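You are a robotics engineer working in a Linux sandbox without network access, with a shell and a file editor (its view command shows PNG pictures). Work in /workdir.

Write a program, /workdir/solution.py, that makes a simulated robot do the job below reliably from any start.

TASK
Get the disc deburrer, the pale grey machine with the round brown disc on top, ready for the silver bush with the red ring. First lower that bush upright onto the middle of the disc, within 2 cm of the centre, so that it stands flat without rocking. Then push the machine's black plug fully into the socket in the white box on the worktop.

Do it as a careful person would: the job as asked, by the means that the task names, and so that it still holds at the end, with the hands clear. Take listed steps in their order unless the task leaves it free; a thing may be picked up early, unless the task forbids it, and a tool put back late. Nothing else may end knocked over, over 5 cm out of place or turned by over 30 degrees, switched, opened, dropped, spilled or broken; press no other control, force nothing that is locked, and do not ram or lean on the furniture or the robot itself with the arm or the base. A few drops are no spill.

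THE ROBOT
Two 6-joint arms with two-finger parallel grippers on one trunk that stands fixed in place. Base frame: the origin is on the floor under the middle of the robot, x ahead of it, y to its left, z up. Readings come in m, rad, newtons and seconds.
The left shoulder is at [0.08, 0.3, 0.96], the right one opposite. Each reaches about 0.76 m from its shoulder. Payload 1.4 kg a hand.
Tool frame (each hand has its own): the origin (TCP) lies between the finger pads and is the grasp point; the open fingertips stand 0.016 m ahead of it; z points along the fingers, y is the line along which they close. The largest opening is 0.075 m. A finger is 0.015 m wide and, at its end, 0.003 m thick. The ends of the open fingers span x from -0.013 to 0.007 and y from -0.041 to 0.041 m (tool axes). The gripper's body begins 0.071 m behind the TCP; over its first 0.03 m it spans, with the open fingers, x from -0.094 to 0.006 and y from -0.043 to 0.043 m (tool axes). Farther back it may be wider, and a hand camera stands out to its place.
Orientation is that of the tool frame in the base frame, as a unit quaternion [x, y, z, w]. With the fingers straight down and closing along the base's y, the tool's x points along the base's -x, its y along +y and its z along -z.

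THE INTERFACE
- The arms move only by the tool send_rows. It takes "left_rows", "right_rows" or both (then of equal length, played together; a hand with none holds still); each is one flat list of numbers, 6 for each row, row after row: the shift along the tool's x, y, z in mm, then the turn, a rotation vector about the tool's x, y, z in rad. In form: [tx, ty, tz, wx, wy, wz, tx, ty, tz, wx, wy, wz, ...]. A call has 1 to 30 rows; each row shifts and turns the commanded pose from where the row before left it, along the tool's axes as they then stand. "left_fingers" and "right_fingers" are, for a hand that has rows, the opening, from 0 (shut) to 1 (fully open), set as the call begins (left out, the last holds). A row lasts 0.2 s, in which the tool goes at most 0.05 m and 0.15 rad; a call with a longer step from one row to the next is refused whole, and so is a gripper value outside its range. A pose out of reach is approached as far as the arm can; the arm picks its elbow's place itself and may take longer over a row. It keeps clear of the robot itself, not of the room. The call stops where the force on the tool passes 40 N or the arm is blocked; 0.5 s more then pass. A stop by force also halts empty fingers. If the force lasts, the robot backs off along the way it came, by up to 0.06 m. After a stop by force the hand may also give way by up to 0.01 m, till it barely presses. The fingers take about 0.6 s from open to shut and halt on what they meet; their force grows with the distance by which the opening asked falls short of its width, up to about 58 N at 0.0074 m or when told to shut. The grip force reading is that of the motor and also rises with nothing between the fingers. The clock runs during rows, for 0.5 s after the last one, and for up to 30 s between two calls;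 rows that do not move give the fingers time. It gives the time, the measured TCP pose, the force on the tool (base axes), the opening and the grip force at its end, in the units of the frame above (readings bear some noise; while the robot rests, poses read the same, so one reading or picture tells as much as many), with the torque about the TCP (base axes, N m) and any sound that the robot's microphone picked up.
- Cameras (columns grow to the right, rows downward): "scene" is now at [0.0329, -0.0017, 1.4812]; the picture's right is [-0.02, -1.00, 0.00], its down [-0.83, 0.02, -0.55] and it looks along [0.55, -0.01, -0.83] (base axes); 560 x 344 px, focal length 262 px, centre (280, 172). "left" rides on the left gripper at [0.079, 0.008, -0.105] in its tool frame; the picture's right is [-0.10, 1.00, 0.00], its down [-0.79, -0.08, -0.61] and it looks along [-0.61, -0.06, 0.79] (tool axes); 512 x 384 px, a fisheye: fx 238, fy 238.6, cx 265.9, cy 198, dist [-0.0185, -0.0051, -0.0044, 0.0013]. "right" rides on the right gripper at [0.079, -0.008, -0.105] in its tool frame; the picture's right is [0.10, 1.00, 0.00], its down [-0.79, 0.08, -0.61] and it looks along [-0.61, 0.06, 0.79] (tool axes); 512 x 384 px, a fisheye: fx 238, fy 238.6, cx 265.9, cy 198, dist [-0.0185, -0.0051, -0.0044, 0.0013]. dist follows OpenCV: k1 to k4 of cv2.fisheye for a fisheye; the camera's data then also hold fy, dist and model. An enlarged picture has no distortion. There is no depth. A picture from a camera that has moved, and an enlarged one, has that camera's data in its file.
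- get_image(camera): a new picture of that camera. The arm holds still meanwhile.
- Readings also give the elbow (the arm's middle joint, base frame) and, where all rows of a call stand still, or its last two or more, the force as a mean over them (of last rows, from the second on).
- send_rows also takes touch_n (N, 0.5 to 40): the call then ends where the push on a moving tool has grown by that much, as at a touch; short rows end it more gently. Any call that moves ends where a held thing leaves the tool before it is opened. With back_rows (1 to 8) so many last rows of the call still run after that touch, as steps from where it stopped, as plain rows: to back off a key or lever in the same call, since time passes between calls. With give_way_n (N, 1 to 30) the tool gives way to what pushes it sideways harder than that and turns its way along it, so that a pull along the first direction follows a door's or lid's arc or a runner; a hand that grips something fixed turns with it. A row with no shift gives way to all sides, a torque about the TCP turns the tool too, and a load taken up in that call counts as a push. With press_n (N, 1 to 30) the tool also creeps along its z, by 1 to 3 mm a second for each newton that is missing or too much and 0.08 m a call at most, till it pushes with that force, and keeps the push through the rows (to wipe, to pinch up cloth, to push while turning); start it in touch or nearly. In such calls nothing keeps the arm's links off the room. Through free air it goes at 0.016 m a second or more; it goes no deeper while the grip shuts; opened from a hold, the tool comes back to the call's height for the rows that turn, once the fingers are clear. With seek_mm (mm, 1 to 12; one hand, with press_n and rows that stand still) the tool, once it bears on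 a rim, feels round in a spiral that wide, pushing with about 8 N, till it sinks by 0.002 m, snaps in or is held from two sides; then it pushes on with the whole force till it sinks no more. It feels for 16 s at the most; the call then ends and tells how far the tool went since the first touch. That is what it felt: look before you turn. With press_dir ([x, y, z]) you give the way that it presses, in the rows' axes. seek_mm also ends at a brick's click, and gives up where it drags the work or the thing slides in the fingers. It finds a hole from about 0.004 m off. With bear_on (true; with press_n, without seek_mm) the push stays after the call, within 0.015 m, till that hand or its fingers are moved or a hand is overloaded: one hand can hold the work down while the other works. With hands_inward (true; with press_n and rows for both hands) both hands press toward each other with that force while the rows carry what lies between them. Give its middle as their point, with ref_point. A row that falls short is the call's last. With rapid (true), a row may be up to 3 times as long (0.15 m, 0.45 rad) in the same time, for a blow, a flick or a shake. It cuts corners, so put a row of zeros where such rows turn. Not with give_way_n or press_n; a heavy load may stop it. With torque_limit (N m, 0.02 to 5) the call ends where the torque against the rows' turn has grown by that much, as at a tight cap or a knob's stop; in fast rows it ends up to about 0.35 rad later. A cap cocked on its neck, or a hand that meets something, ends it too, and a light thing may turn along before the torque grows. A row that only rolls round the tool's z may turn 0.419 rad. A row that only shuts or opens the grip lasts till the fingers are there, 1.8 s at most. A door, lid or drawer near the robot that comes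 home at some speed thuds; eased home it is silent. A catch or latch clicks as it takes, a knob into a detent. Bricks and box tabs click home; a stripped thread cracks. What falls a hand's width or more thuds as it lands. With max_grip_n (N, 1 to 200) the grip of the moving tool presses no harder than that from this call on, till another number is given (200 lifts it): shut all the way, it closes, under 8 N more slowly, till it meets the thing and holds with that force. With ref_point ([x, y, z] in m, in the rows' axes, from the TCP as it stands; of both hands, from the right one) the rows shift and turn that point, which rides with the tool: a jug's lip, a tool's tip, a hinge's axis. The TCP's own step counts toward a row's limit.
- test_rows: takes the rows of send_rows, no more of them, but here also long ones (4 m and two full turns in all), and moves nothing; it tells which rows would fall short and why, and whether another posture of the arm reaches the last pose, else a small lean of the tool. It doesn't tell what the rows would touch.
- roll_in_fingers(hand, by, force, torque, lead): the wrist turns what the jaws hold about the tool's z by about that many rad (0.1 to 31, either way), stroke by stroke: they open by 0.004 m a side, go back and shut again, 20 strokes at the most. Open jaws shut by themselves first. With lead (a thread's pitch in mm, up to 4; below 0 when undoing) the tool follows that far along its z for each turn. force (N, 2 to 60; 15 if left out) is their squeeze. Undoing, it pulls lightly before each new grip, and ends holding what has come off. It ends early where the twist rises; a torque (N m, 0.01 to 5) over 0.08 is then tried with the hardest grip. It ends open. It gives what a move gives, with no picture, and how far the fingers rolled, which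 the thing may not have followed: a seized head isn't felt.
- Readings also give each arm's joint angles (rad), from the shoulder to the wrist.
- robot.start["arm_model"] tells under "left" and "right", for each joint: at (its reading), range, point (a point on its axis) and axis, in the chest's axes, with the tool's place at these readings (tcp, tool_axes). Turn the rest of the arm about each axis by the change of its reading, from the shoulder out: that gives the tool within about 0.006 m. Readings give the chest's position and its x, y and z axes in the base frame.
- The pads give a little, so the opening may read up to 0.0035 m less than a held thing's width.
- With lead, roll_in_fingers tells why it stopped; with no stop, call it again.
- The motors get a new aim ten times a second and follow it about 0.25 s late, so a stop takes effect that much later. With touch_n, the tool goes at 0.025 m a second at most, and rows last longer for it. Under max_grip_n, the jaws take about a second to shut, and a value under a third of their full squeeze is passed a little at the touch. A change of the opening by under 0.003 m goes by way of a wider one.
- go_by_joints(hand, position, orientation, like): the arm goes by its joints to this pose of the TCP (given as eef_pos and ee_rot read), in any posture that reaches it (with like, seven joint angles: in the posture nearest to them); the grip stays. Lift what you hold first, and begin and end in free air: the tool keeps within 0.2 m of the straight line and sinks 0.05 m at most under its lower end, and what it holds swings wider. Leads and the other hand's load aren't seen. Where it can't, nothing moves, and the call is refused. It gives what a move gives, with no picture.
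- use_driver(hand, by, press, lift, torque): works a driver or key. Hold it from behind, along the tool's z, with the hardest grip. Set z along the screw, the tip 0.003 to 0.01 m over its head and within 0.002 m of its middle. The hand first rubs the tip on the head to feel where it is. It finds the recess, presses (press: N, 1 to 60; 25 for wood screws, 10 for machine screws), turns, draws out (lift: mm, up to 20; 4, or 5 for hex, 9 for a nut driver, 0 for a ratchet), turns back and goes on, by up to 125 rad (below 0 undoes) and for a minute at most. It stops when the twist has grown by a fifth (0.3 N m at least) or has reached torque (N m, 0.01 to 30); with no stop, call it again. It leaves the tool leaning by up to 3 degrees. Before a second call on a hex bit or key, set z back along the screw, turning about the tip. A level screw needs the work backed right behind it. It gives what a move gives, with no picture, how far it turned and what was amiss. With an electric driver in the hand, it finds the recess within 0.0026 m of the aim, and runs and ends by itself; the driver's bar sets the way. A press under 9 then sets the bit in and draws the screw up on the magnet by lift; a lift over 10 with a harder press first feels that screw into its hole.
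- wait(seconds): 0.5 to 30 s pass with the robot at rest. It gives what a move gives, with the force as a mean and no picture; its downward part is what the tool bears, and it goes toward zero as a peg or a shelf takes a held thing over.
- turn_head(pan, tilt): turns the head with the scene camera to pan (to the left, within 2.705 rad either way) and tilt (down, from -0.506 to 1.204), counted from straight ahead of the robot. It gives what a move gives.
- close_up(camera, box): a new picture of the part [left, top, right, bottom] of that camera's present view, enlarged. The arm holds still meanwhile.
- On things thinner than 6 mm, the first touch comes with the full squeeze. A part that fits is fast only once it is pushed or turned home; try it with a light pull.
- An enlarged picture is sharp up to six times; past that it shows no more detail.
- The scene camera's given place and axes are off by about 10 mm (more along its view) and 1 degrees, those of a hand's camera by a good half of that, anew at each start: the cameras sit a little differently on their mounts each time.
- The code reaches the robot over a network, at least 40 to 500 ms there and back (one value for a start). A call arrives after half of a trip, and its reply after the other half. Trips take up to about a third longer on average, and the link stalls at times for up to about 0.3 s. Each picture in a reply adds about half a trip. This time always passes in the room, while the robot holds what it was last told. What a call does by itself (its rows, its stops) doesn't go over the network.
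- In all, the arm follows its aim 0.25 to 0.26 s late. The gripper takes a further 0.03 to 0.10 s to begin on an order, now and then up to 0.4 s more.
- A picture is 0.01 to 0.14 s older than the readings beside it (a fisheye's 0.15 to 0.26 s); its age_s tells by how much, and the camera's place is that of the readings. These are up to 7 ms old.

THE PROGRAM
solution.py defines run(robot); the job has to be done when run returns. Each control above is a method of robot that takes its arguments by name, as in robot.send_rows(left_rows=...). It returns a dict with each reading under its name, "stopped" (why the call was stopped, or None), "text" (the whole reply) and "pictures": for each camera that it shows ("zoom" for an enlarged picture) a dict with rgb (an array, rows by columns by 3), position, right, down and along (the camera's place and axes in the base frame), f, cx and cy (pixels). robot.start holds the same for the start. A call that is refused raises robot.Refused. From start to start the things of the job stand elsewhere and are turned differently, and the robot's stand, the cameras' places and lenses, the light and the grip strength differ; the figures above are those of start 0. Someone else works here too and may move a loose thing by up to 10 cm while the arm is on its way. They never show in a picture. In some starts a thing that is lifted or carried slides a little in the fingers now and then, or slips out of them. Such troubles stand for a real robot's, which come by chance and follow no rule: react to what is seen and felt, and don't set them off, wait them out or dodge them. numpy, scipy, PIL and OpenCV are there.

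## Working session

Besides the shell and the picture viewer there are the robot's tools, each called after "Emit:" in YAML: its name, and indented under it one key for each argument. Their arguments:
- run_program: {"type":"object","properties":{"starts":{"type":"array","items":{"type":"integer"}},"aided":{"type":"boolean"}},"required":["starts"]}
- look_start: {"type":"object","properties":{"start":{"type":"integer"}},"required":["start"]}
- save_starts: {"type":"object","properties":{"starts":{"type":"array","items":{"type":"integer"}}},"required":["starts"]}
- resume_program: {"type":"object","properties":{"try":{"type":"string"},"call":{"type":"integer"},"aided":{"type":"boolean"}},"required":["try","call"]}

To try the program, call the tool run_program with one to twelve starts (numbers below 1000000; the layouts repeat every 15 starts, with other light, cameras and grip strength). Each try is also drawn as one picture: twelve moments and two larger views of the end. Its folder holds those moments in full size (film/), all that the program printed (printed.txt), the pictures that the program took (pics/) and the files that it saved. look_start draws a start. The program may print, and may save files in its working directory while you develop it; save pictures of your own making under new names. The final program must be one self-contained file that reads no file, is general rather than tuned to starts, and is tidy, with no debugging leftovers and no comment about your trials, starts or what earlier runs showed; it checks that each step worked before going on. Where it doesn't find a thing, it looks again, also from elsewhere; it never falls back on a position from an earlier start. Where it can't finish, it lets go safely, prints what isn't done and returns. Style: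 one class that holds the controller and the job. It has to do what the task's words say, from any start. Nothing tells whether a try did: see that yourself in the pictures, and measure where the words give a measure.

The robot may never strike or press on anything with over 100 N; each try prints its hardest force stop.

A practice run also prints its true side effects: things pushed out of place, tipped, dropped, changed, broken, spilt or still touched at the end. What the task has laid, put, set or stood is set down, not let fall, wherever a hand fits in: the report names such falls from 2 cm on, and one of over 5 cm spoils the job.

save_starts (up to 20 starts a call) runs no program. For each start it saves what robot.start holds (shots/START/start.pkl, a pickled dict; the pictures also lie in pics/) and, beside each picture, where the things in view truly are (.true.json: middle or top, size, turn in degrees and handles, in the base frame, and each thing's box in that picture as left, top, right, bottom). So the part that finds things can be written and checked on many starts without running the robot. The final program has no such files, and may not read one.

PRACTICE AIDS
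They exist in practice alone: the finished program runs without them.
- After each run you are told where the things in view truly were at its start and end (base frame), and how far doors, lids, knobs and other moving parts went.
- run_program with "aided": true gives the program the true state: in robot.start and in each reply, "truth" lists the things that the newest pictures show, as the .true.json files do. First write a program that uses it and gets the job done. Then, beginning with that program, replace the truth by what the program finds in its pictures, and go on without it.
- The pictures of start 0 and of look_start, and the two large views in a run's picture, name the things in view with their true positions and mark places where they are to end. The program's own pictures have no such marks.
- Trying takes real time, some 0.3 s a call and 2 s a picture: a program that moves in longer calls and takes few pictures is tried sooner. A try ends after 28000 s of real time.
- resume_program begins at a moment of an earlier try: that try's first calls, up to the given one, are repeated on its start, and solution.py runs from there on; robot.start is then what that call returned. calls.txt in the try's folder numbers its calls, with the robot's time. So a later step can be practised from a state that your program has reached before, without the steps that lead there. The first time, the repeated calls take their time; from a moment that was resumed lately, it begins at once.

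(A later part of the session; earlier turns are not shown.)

Emit:
run_program:
  starts: [264,265,266,267,268,269,270,271,272,273,274,275]

```text
start 264: the program ran to its end; ended at 518 s after 199 calls; force stops 0; side effects: none; picture: runs/093_start264/film.png
truly, at the start (base frame, m): red-ringed short bush middle [0.541, 0.029, 0.899], turned 176.0 degrees; abrasive disc middle [0.597, -0.1, 0.961], turned to 0.0 degrees (shut 0.0, open 360.0); disc deburrer plug middle [0.66, -0.245, 0.891], turned -27.0 degrees; socket middle [0.557, -0.247, 0.898], turned 90.0 degrees; disc deburrer cord middle [0.649, -0.238, 0.887]; reject bin middle [0.64, 0.16, 0.915], turned 90.0 degrees; suction head middle [0.595, -0.63, 0.89], turned 90.0 degrees; vent button middle [0.595, -0.63, 0.922], slid to -0.0 (shut 0.0, open 0.003); machined bush middle [0.8, -0.242, 0.902], turned 90.0 degrees; finished part carrier middle [0.8, -0.21, 0.876], turned 90.0 degrees
truly, at the end (base frame, m): red-ringed short bush middle [0.595, -0.101, 0.995], turned 176.0 degrees; abrasive disc middle [0.597, -0.1, 0.961], turned to 0.4 degrees (shut 0.0, open 360.0); disc deburrer plug middle [0.557, -0.247, 0.912], turned 90.0 degrees; socket middle [0.557, -0.247, 0.898], turned 90.0 degrees; disc deburrer cord middle [0.617, -0.222, 0.905]; reject bin middle [0.64, 0.16, 0.915], turned 90.0 degrees; vent button middle [0.595, -0.63, 0.922], slid to -0.0 (shut 0.0, open 0.003); suction head middle [0.595, -0.63, 0.89], turned 90.0 degrees; machined bush middle [0.8, -0.242, 0.902], turned 90.0 degrees; finished part carrier middle [0.8, -0.21, 0.876], turned 90.0 degrees
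truly, parts that move: abrasive disc turns from 0 (shut) to 360 (open) degrees: 0 at the start, 0 to 0.4 on the way, 0.4 at the end; vent button slides from 0 (shut) to 3 (open) mm: -0 at the start, -0 to -0 on the way, -0 at the end; parts scale tare button slides from 0 (shut) to 2 (open) mm: -0 at the start, -0 to -0 on the way, -0 at the end
The bush stands on the middle of the disc, and the plug is in its socket.

start 265: the program ran to its end; ended at 309 s after 162 calls; force stops 0; side effects: none; picture: runs/093_start265/film.png
truly, at the start (base frame, m): red-ringed short bush middle [0.524, 0.077, 0.899], turned 143.0 degrees; abrasive disc middle [0.547, -0.05, 0.961], turned to 0.0 degrees (shut 0.0, open 360.0); disc deburrer plug middle [0.599, -0.232, 0.891], turned 114.0 degrees; socket middle [0.507, -0.197, 0.898], turned 90.0 degrees; disc deburrer cord middle [0.617, -0.189, 0.887]; reject bin middle [0.59, 0.21, 0.915], turned 90.0 degrees; suction head middle [0.545, -0.58, 0.89], turned 90.0 degrees; vent button middle [0.545, -0.58, 0.922], slid to -0.0 (shut 0.0, open 0.003); machined bush middle [0.75, -0.192, 0.902], turned 90.0 degrees; finished part carrier middle [0.75, -0.16, 0.876], turned 90.0 degrees; square cover plate middle [0.826, -0.36, 0.871], turned 86.0 degrees; machined bush middle [0.818, -0.192, 0.902], turned 90.0 degrees
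truly, at the end (base frame, m): red-ringed short bush middle [0.546, -0.05, 0.995], turned 143.0 degrees; abrasive disc middle [0.547, -0.05, 0.961], turned to 0.0 degrees (shut 0.0, open 360.0); disc deburrer plug middle [0.507, -0.197, 0.912], turned 90.0 degrees; socket middle [0.507, -0.197, 0.898], turned 90.0 degrees; reject bin middle [0.59, 0.21, 0.915], turned 90.0 degrees; disc deburrer cord middle [0.572, -0.181, 0.895]; vent button middle [0.545, -0.58, 0.922], slid to -0.0 (shut 0.0, open 0.003); suction head middle [0.545, -0.58, 0.89], turned 90.0 degrees; machined bush middle [0.75, -0.192, 0.902], turned 90.0 degrees; finished part carrier middle [0.75, -0.16, 0.876], turned 90.0 degrees; lid middle [0.83, 0.22, 0.933], turned 90.0 degrees
truly, parts that move: abrasive disc turns from 0 (shut) to 360 (open) degrees: 0 at the start, 0 to 0 on the way, 0 at the end; vent button slides from 0 (shut) to 3 (open) mm: -0 at the start, -0 to -0 on the way, -0 at the end; parts scale tare button slides from 0 (shut) to 2 (open) mm: -0 at the start, -0 to -0 on the way, -0 at the end
The bush stands on the middle of the disc, and the plug is in its socket.

start 266: the program ran to its end; ended at 534 s after 218 calls; force stops 0; side effects: none; picture: runs/093_start266/film.png
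truly, at the start (base frame, m): red-ringed short bush middle [0.511, 0.219, 0.899], turned 3.0 degrees; abrasive disc middle [0.597, 0.0, 0.961], turned to 0.0 degrees (shut 0.0, open 360.0); disc deburrer plug middle [0.666, -0.121, 0.891], turned -148.0 degrees; socket middle [0.557, -0.147, 0.898], turned 90.0 degrees; reject bin middle [0.64, 0.26, 0.915], turned 90.0 degrees; suction head middle [0.595, -0.53, 0.89], turned 90.0 degrees; vent button middle [0.595, -0.53, 0.922], slid to -0.0 (shut 0.0, open 0.003); disc deburrer cord middle [0.642, -0.119, 0.892]; machined bush middle [0.8, -0.142, 0.902], turned 90.0 degrees; finished part carrier middle [0.8, -0.11, 0.876], turned 90.0 degrees
truly, at the end (base frame, m): red-ringed short bush middle [0.595, 0.001, 0.995], turned 2.0 degrees; abrasive disc middle [0.597, 0.0, 0.961], turned to -0.5 degrees (shut 0.0, open 360.0); disc deburrer plug middle [0.557, -0.147, 0.912], turned 90.0 degrees; socket middle [0.557, -0.147, 0.898], turned 90.0 degrees; reject bin middle [0.64, 0.26, 0.915], turned 90.0 degrees; disc deburrer cord middle [0.612, -0.118, 0.909]; vent button middle [0.595, -0.53, 0.922], slid to -0.0 (shut 0.0, open 0.003); suction head middle [0.595, -0.53, 0.89], turned 90.0 degrees
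truly, parts that move: abrasive disc turns from 0 (shut) to 360 (open) degrees: 0 at the start, -0.5 to 0.6 on the way, -0.5 at the end; vent button slides from 0 (shut) to 3 (open) mm: -0 at the start, -0 to -0 on the way, -0 at the end; parts scale tare button slides from 0 (shut) to 2 (open) mm: -0 at the start, -0 to -0 on the way, -0 at the end; deburrer power button slides from 0 (shut) to 3 (open) mm: -0 at the start, -0 to -0 on the way, -0 at the end
The bush stands on the middle of the disc, and the plug is in its socket.

start 267: the program ran to its end; ended at 420 s after 162 calls; force stops 0; side effects: none; picture: runs/093_start267/film.png
truly, at the start (base frame, m): red-ringed short bush middle [0.524, 0.12, 0.899], turned -163.0 degrees; abrasive disc middle [0.597, 0.0, 0.961], turned to 0.0 degrees (shut 0.0, open 360.0); disc deburrer plug middle [0.671, -0.136, 0.891], turned 96.0 degrees; socket middle [0.557, -0.147, 0.898], turned 90.0 degrees; reject bin middle [0.64, 0.26, 0.915], turned 90.0 degrees; suction head middle [0.595, -0.53, 0.89], turned 90.0 degrees; vent button middle [0.595, -0.53, 0.922], slid to -0.0 (shut 0.0, open 0.003); disc deburrer cord middle [0.682, -0.124, 0.888]; machined bush middle [0.8, -0.142, 0.902], turned 90.0 degrees; finished part carrier middle [0.8, -0.11, 0.876], turned 90.0 degrees
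truly, at the end (base frame, m): red-ringed short bush middle [0.594, -0.001, 0.995], turned -108.0 degrees; abrasive disc middle [0.597, 0.0, 0.961], turned to -0.0 degrees (shut 0.0, open 360.0); disc deburrer plug middle [0.557, -0.147, 0.912], turned 90.0 degrees; socket middle [0.557, -0.147, 0.898], turned 90.0 degrees; reject bin middle [0.64, 0.26, 0.915], turned 90.0 degrees; disc deburrer cord middle [0.626, -0.132, 0.895]; vent button middle [0.595, -0.53, 0.922], slid to -0.0 (shut 0.0, open 0.003); suction head middle [0.595, -0.53, 0.89], turned 90.0 degrees
truly, parts that move: abrasive disc turns from 0 (shut) to 360 (open) degrees: 0 at the start, -0.1 to 0 on the way, -0 at the end; vent button slides from 0 (shut) to 3 (open) mm: -0 at the start, -0 to -0 on the way, -0 at the end; parts scale tare button slides from 0 (shut) to 2 (open) mm: -0 at the start, -0 to -0 on the way, -0 at the end
The bush stands on the middle of the disc, and the plug is in its socket.

start 268: the program ran to its end; ended at 598 s after 269 calls; force stops 2, the hardest at 40 N; side effects: none; picture: runs/093_start268/film.png
truly, at the start (base frame, m): red-ringed short bush middle [0.568, 0.098, 0.899], turned 152.0 degrees; abrasive disc middle [0.647, -0.05, 0.961], turned to 0.0 degrees (shut 0.0, open 360.0); disc deburrer plug middle [0.713, -0.201, 0.891], turned 3.0 degrees; socket middle [0.607, -0.197, 0.898], turned 90.0 degrees; reject bin middle [0.69, 0.21, 0.915], turned 90.0 degrees; disc deburrer cord middle [0.709, -0.199, 0.887]; suction head middle [0.645, -0.58, 0.89], turned 90.0 degrees; vent button middle [0.645, -0.58, 0.922], slid to -0.0 (shut 0.0, open 0.003)
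truly, at the end (base frame, m): red-ringed short bush middle [0.646, -0.051, 0.995], turned 122.0 degrees; abrasive disc middle [0.647, -0.05, 0.961], turned to 0.1 degrees (shut 0.0, open 360.0); disc deburrer plug middle [0.607, -0.197, 0.912], turned 90.0 degrees; socket middle [0.607, -0.197, 0.898], turned 90.0 degrees; disc deburrer cord middle [0.671, -0.177, 0.893]; reject bin middle [0.69, 0.21, 0.915], turned 90.0 degrees; vent button middle [0.645, -0.58, 0.922], slid to -0.0 (shut 0.0, open 0.003); suction head middle [0.645, -0.58, 0.89], turned 90.0 degrees
truly, parts that move: abrasive disc turns from 0 (shut) to 360 (open) degrees: 0 at the start, 0 to 0.1 on the way, 0.1 at the end; vent button slides from 0 (shut) to 3 (open) mm: -0 at the start, -0 to -0 on the way, -0 at the end; parts scale tare button slides from 0 (shut) to 2 (open) mm: -0 at the start, -0 to -0 on the way, -0 at the end
The bush stands on the middle of the disc, and the plug is in its socket.

start 269: the program ran to its end; ended at 634 s after 233 calls; force stops 1, the hardest at 40 N; side effects: none; picture: runs/093_start269/film.png
truly, at the start (base frame, m): red-ringed short bush middle [0.5, 0.163, 0.899], turned 71.0 degrees; abrasive disc middle [0.547, 0.0, 0.961], turned to 0.0 degrees (shut 0.0, open 360.0); disc deburrer plug middle [0.594, -0.179, 0.891], turned -77.0 degrees; socket middle [0.507, -0.147, 0.898], turned 90.0 degrees; disc deburrer cord middle [0.583, -0.143, 0.89]; suction head middle [0.545, -0.53, 0.89], turned 90.0 degrees; vent button middle [0.545, -0.53, 0.922], slid to -0.0 (shut 0.0, open 0.003); reject bin middle [0.59, 0.26, 0.915], turned 90.0 degrees; machined bush middle [0.75, -0.142, 0.902], turned 90.0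 degrees; finished part carrier middle [0.75, -0.11, 0.876], turned 90.0 degrees; square cover plate middle [0.826, -0.31, 0.871], turned 86.0 degrees; square cover plate middle [0.828, -0.415, 0.871], turned 91.0 degrees; machined bush middle [0.818, -0.142, 0.902], turned 90.0 degrees
truly, at the end (base frame, m): red-ringed short bush middle [0.545, -0.001, 0.995], turned 73.0 degrees; abrasive disc middle [0.547, 0.0, 0.961], turned to 0.5 degrees (shut 0.0, open 360.0); disc deburrer plug middle [0.507, -0.147, 0.912], turned 90.0 degrees; socket middle [0.507, -0.147, 0.898], turned 90.0 degrees; reject bin middle [0.59, 0.26, 0.915], turned 90.0 degrees; disc deburrer cord middle [0.575, -0.134, 0.903]; vent button middle [0.545, -0.53, 0.922], slid to -0.0 (shut 0.0, open 0.003); suction head middle [0.545, -0.53, 0.89], turned 90.0 degrees; machined bush middle [0.75, -0.142, 0.902], turned 90.0 degrees; finished part carrier middle [0.75, -0.11, 0.876], turned 90.0 degrees; lid middle [0.83, 0.27, 0.933], turned 90.0 degrees
truly, parts that move: abrasive disc turns from 0 (shut) to 360 (open) degrees: 0 at the start, 0 to 0.5 on the way, 0.5 at the end; vent button slides from 0 (shut) to 3 (open) mm: -0 at the start, -0 to -0 on the way, -0 at the end; parts scale tare button slides from 0 (shut) to 2 (open) mm: -0 at the start, -0 to -0 on the way, -0 at the end
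The bush stands on the middle of the disc, and the plug is in its socket.

start 270: the program ran to its end; ended at 390 s after 171 calls; force stops 0; side effects: none; picture: runs/093_start270/film.png
truly, at the start (base frame, m): red-ringed short bush middle [0.512, 0.123, 0.899], turned 118.0 degrees; abrasive disc middle [0.597, 0.0, 0.961], turned to 0.0 degrees (shut 0.0, open 360.0); disc deburrer plug middle [0.632, -0.117, 0.891], turned -1.0 degrees; socket middle [0.557, -0.147, 0.898], turned 90.0 degrees; reject bin middle [0.64, 0.26, 0.915], turned 90.0 degrees; disc deburrer cord middle [0.642, -0.142, 0.889]; suction head middle [0.595, -0.53, 0.89], turned 90.0 degrees; vent button middle [0.595, -0.53, 0.922], slid to -0.0 (shut 0.0, open 0.003); machined bush middle [0.8, -0.142, 0.902], turned 90.0 degrees; finished part carrier middle [0.8, -0.11, 0.876], turned 90.0 degrees
truly, at the end (base frame, m): red-ringed short bush middle [0.595, -0.001, 0.995], turned 124.0 degrees; abrasive disc middle [0.597, 0.0, 0.961], turned to -0.0 degrees (shut 0.0, open 360.0); disc deburrer plug middle [0.557, -0.147, 0.912], turned 90.0 degrees; socket middle [0.557, -0.147, 0.898], turned 90.0 degrees; reject bin middle [0.64, 0.26, 0.915], turned 90.0 degrees; vent button middle [0.595, -0.53, 0.922], slid to -0.0 (shut 0.0, open 0.003); disc deburrer cord middle [0.629, -0.134, 0.902]; suction head middle [0.595, -0.53, 0.89], turned 90.0 degrees
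truly, parts that move: abrasive disc turns from 0 (shut) to 360 (open) degrees: 0 at the start, 0 to 0 on the way, -0 at the end; vent button slides from 0 (shut) to 3 (open) mm: -0 at the start, -0 to -0 on the way, -0 at the end; parts scale tare button slides from 0 (shut) to 2 (open) mm: -0 at the start, -0 to -0 on the way, -0 at the end
The bush stands on the middle of the disc, and the plug is in its socket.

start 271: the program ran to its end; ended at 411 s after 169 calls; force stops 0; side effects: none; picture: runs/093_start271/film.png
truly, at the start (base frame, m): red-ringed short bush middle [0.561, 0.149, 0.899], turned 23.0 degrees; abrasive disc middle [0.647, 0.0, 0.961], turned to 0.0 degrees (shut 0.0, open 360.0); disc deburrer plug middle [0.68, -0.16, 0.891], turned -9.0 degrees; socket middle [0.607, -0.147, 0.898], turned 90.0 degrees; reject bin middle [0.69, 0.26, 0.915], turned 90.0 degrees; disc deburrer cord middle [0.689, -0.145, 0.889]; suction head middle [0.645, -0.53, 0.89], turned 90.0 degrees; vent button middle [0.645, -0.53, 0.922], slid to -0.0 (shut 0.0, open 0.003)
truly, at the end (base frame, m): red-ringed short bush middle [0.644, 0.002, 0.995], turned 18.0 degrees; abrasive disc middle [0.647, 0.0, 0.961], turned to 3.4 degrees (shut 0.0, open 360.0); disc deburrer plug middle [0.607, -0.147, 0.912], turned 90.0 degrees; socket middle [0.607, -0.147, 0.898], turned 90.0 degrees; reject bin middle [0.69, 0.26, 0.915], turned 90.0 degrees; disc deburrer cord middle [0.666, -0.12, 0.906]; vent button middle [0.645, -0.53, 0.922], slid to -0.0 (shut 0.0, open 0.003); suction head middle [0.645, -0.53, 0.89], turned 90.0 degrees
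truly, parts that move: abrasive disc turns from 0 (shut) to 360 (open) degrees: 0 at the start, 0 to 3.4 on the way, 3.4 at the end; vent button slides from 0 (shut) to 3 (open) mm: -0 at the start, -0 to -0 on the way, -0 at the end; parts scale tare button slides from 0 (shut) to 2 (open) mm: -0 at the start, -0 to -0 on the way, -0 at the end
The bush stands on the middle of the disc, and the plug is in its socket.

start 272: the program ran to its end; ended at 483 s after 167 calls; force stops 0; side effects: none; picture: runs/093_start272/film.png
truly, at the start (base frame, m): red-ringed short bush middle [0.558, 0.12, 0.899], turned -127.0 degrees; abrasive disc middle [0.597, 0.0, 0.961], turned to 0.0 degrees (shut 0.0, open 360.0); disc deburrer plug middle [0.666, -0.14, 0.891], turned 35.0 degrees; socket middle [0.557, -0.147, 0.898], turned 90.0 degrees; reject bin middle [0.64, 0.26, 0.915], turned 90.0 degrees; suction head middle [0.595, -0.53, 0.89], turned 90.0 degrees; vent button middle [0.595, -0.53, 0.922], slid to -0.0 (shut 0.0, open 0.003); disc deburrer cord middle [0.667, -0.144, 0.888]; machined bush middle [0.8, -0.142, 0.902], turned 90.0 degrees; finished part carrier middle [0.8, -0.11, 0.876], turned 90.0 degrees
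truly, at the end (base frame, m): red-ringed short bush middle [0.588, 0.003, 0.995], turned -105.0 degrees; abrasive disc middle [0.597, 0.0, 0.961], turned to 0.1 degrees (shut 0.0, open 360.0); disc deburrer plug middle [0.557, -0.147, 0.912], turned 90.0 degrees; socket middle [0.557, -0.147, 0.898], turned 90.0 degrees; reject bin middle [0.64, 0.26, 0.915], turned 90.0 degrees; disc deburrer cord middle [0.622, -0.131, 0.894]; vent button middle [0.595, -0.53, 0.922], slid to -0.0 (shut 0.0, open 0.003); suction head middle [0.595, -0.53, 0.89], turned 90.0 degrees; machined bush middle [0.8, -0.142, 0.902], turned 90.0 degrees
truly, parts that move: abrasive disc turns from 0 (shut) to 360 (open) degrees: 0 at the start, 0 to 0.1 on the way, 0.1 at the end; vent button slides from 0 (shut) to 3 (open) mm: -0 at the start, -0 to -0 on the way, -0 at the end; parts scale tare button slides from 0 (shut) to 2 (open) mm: -0 at the start, -0 to -0 on the way, -0 at the end
The bush stands on the middle of the disc, and the plug is in its socket.

start 273: the program ran to its end; ended at 623 s after 239 calls; force stops 0; side effects: none; picture: runs/093_start273/film.png
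truly, at the start (base frame, m): red-ringed short bush middle [0.515, 0.207, 0.899], turned -164.0 degrees; abrasive disc middle [0.597, 0.05, 0.961], turned to 0.0 degrees (shut 0.0, open 360.0); disc deburrer plug middle [0.651, -0.085, 0.891], turned 25.0 degrees; socket middle [0.557, -0.097, 0.898], turned 90.0 degrees; reject bin middle [0.64, 0.31, 0.915], turned 90.0 degrees; suction head middle [0.595, -0.48, 0.89], turned 90.0 degrees; vent button middle [0.595, -0.48, 0.922], slid to -0.0 (shut 0.0, open 0.003); disc deburrer cord middle [0.653, -0.094, 0.887]; black nest plate middle [0.499, -0.687, 0.8], turned 90.0 degrees
truly, at the end (base frame, m): red-ringed short bush middle [0.589, 0.052, 0.995], turned -169.0 degrees; abrasive disc middle [0.597, 0.05, 0.961], turned to -0.0 degrees (shut 0.0, open 360.0); disc deburrer plug middle [0.557, -0.097, 0.912], turned 90.0 degrees; socket middle [0.557, -0.097, 0.898], turned 90.0 degrees; reject bin middle [0.64, 0.31, 0.915], turned 90.0 degrees; vent button middle [0.595, -0.48, 0.922], slid to -0.0 (shut 0.0, open 0.003); suction head middle [0.595, -0.48, 0.89], turned 90.0 degrees; disc deburrer cord middle [0.621, -0.081, 0.894]
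truly, parts that move: abrasive disc turns from 0 (shut) to 360 (open) degrees: 0 at the start, 0 to 0 on the way, -0 at the end; vent button slides from 0 (shut) to 3 (open) mm: -0 at the start, -0 to -0 on the way, -0 at the end; parts scale tare button slides from 0 (shut) to 2 (open) mm: -0 at the start, -0 to -0 on the way, -0 at the end
What the right hand held has slipped out.
What the right hand held has slipped out.
The bush stands on the middle of the disc, and the plug is in its socket.

start 274: the program ran to its end; ended at 346 s after 163 calls; force stops 0; side effects: none; picture: runs/093_start274/film.png
truly, at the start (base frame, m): red-ringed short bush middle [0.515, 0.197, 0.899], turned 65.0 degrees; abrasive disc middle [0.597, 0.05, 0.961], turned to 0.0 degrees (shut 0.0, open 360.0); disc deburrer plug middle [0.646, -0.088, 0.891], turned 89.0 degrees; socket middle [0.557, -0.097, 0.898], turned 90.0 degrees; reject bin middle [0.64, 0.31, 0.915], turned 90.0 degrees; suction head middle [0.595, -0.48, 0.89], turned 90.0 degrees; vent button middle [0.595, -0.48, 0.922], slid to -0.0 (shut 0.0, open 0.003); disc deburrer cord middle [0.66, -0.081, 0.886]; black nest plate middle [0.499, -0.687, 0.8], turned 90.0 degrees
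truly, at the end (base frame, m): red-ringed short bush middle [0.584, 0.052, 0.995], turned 56.0 degrees; abrasive disc middle [0.597, 0.05, 0.961], turned to 0.1 degrees (shut 0.0, open 360.0); disc deburrer plug middle [0.557, -0.097, 0.912], turned 90.0 degrees; socket middle [0.557, -0.097, 0.898], turned 90.0 degrees; reject bin middle [0.64, 0.31, 0.915], turned 90.0 degrees; vent button middle [0.595, -0.48, 0.922], slid to -0.0 (shut 0.0, open 0.003); suction head middle [0.595, -0.48, 0.89], turned 90.0 degrees; disc deburrer cord middle [0.618, -0.081, 0.894]
truly, parts that move: abrasive disc turns from 0 (shut) to 360 (open) degrees: 0 at the start, 0 to 0.1 on the way, 0.1 at the end; vent button slides from 0 (shut) to 3 (open) mm: -0 at the start, -0 to -0 on the way, -0 at the end; parts scale tare button slides from 0 (shut) to 2 (open) mm: -0 at the start, -0 to -0 on the way, -0 at the end
The bush stands on the middle of the disc, and the plug is in its socket.

start 275: the program ran to its end; ended at 771 s after 300 calls; force stops 0; side effects: none; picture: runs/093_start275/film.png
truly, at the start (base frame, m): red-ringed short bush middle [0.561, 0.119, 0.899], turned -80.0 degrees; abrasive disc middle [0.647, 0.0, 0.961], turned to 0.0 degrees (shut 0.0, open 360.0); disc deburrer plug middle [0.688, -0.166, 0.891], turned -129.0 degrees; socket middle [0.607, -0.147, 0.898], turned 90.0 degrees; reject bin middle [0.69, 0.26, 0.915], turned 90.0 degrees; disc deburrer cord middle [0.665, -0.113, 0.901]; suction head middle [0.645, -0.53, 0.89], turned 90.0 degrees; vent button middle [0.645, -0.53, 0.922], slid to -0.0 (shut 0.0, open 0.003)
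truly, at the end (base frame, m): red-ringed short bush middle [0.646, 0.0, 0.995], turned -45.0 degrees; abrasive disc middle [0.647, 0.0, 0.961], turned to 2.3 degrees (shut 0.0, open 360.0); disc deburrer plug middle [0.607, -0.147, 0.912], turned 90.0 degrees; socket middle [0.607, -0.147, 0.898], turned 90.0 degrees; reject bin middle [0.69, 0.26, 0.915], turned 90.0 degrees; disc deburrer cord middle [0.675, -0.119, 0.912]; suction head middle [0.645, -0.53, 0.89], turned 90.0 degrees
truly, parts that move: abrasive disc turns from 0 (shut) to 360 (open) degrees: 0 at the start, 0 to 2.4 on the way, 2.3 at the end; vent button slides from 0 (shut) to 3 (open) mm: -0 at the start, -0 to -0 on the way, -0 at the end; parts scale tare button slides from 0 (shut) to 2 (open) mm: -0 at the start, -0 to -0 on the way, -0 at the end
The bush stands on the middle of the disc, and the plug is in its socket.
```

View /workdir/runs/093_start274/film.png

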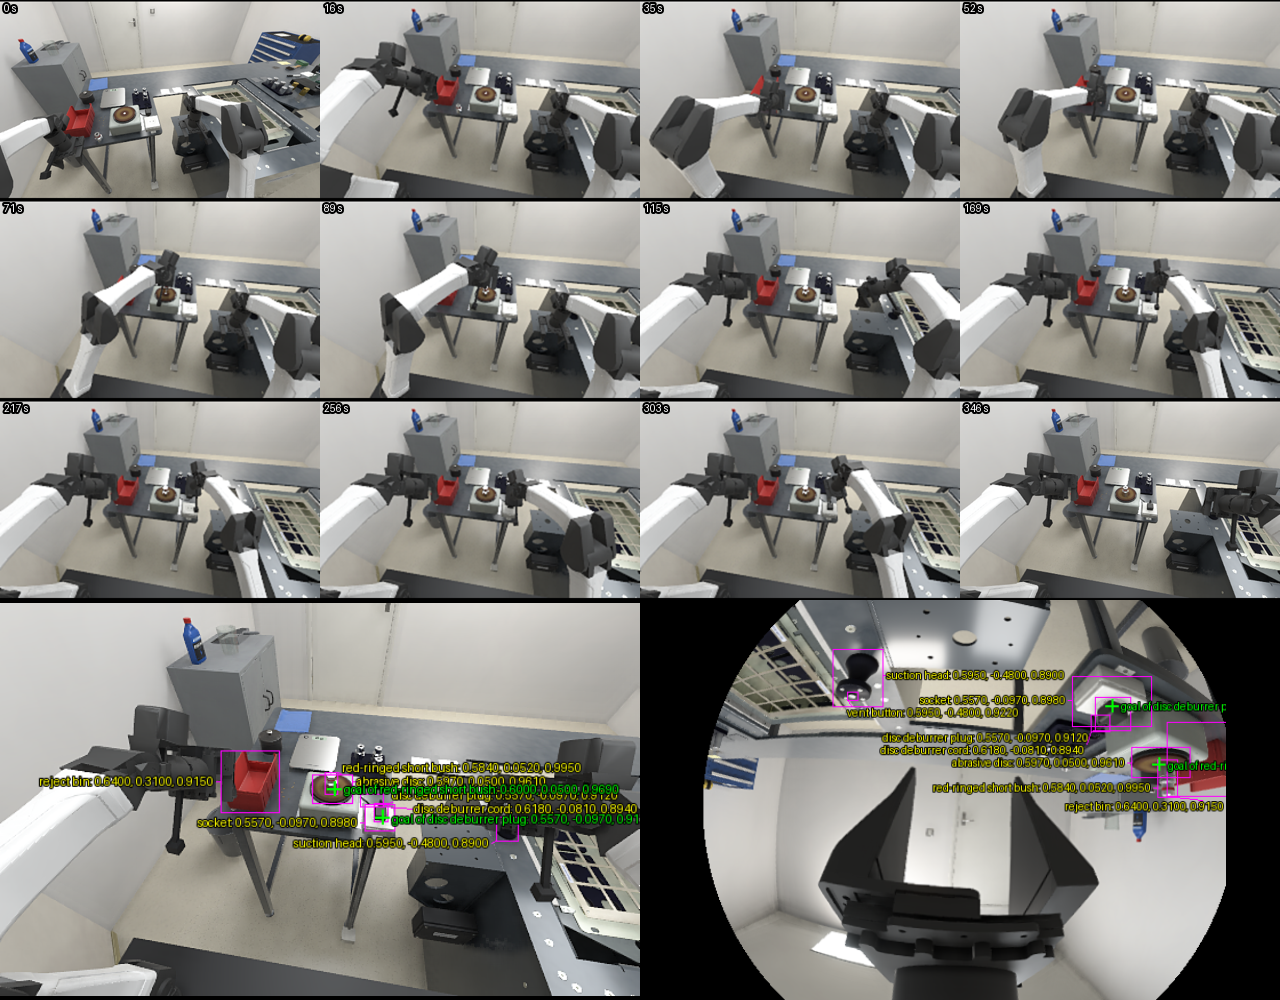

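View /workdir/runs/093_start268/film.png

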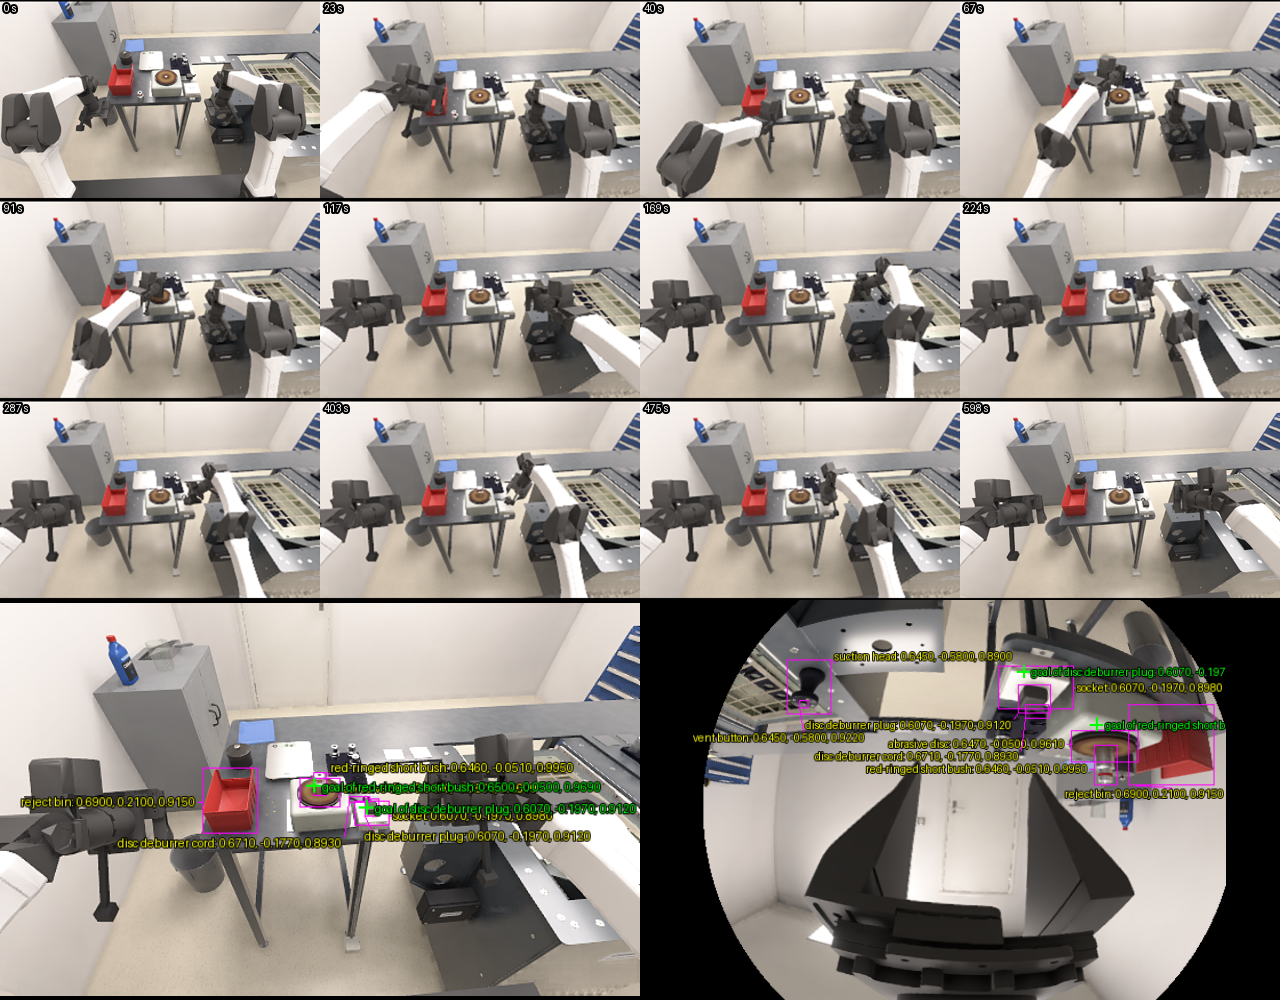

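```bash
cd /workdir; cmp solution.py dev/old/v93/solution.py && cmp solution.py runs/093_start264/solution.py && echo same; grep -n "#" solution.py | grep -iE "start [0-9]|trial|run [0-9]|layout|earlier|debug" ; grep -n "open(\|pickle\|np.load\|imread\|imwrite\|truth" solution.py; grep -n "^class " solution.py
```

```text
same
741:class Job:
```

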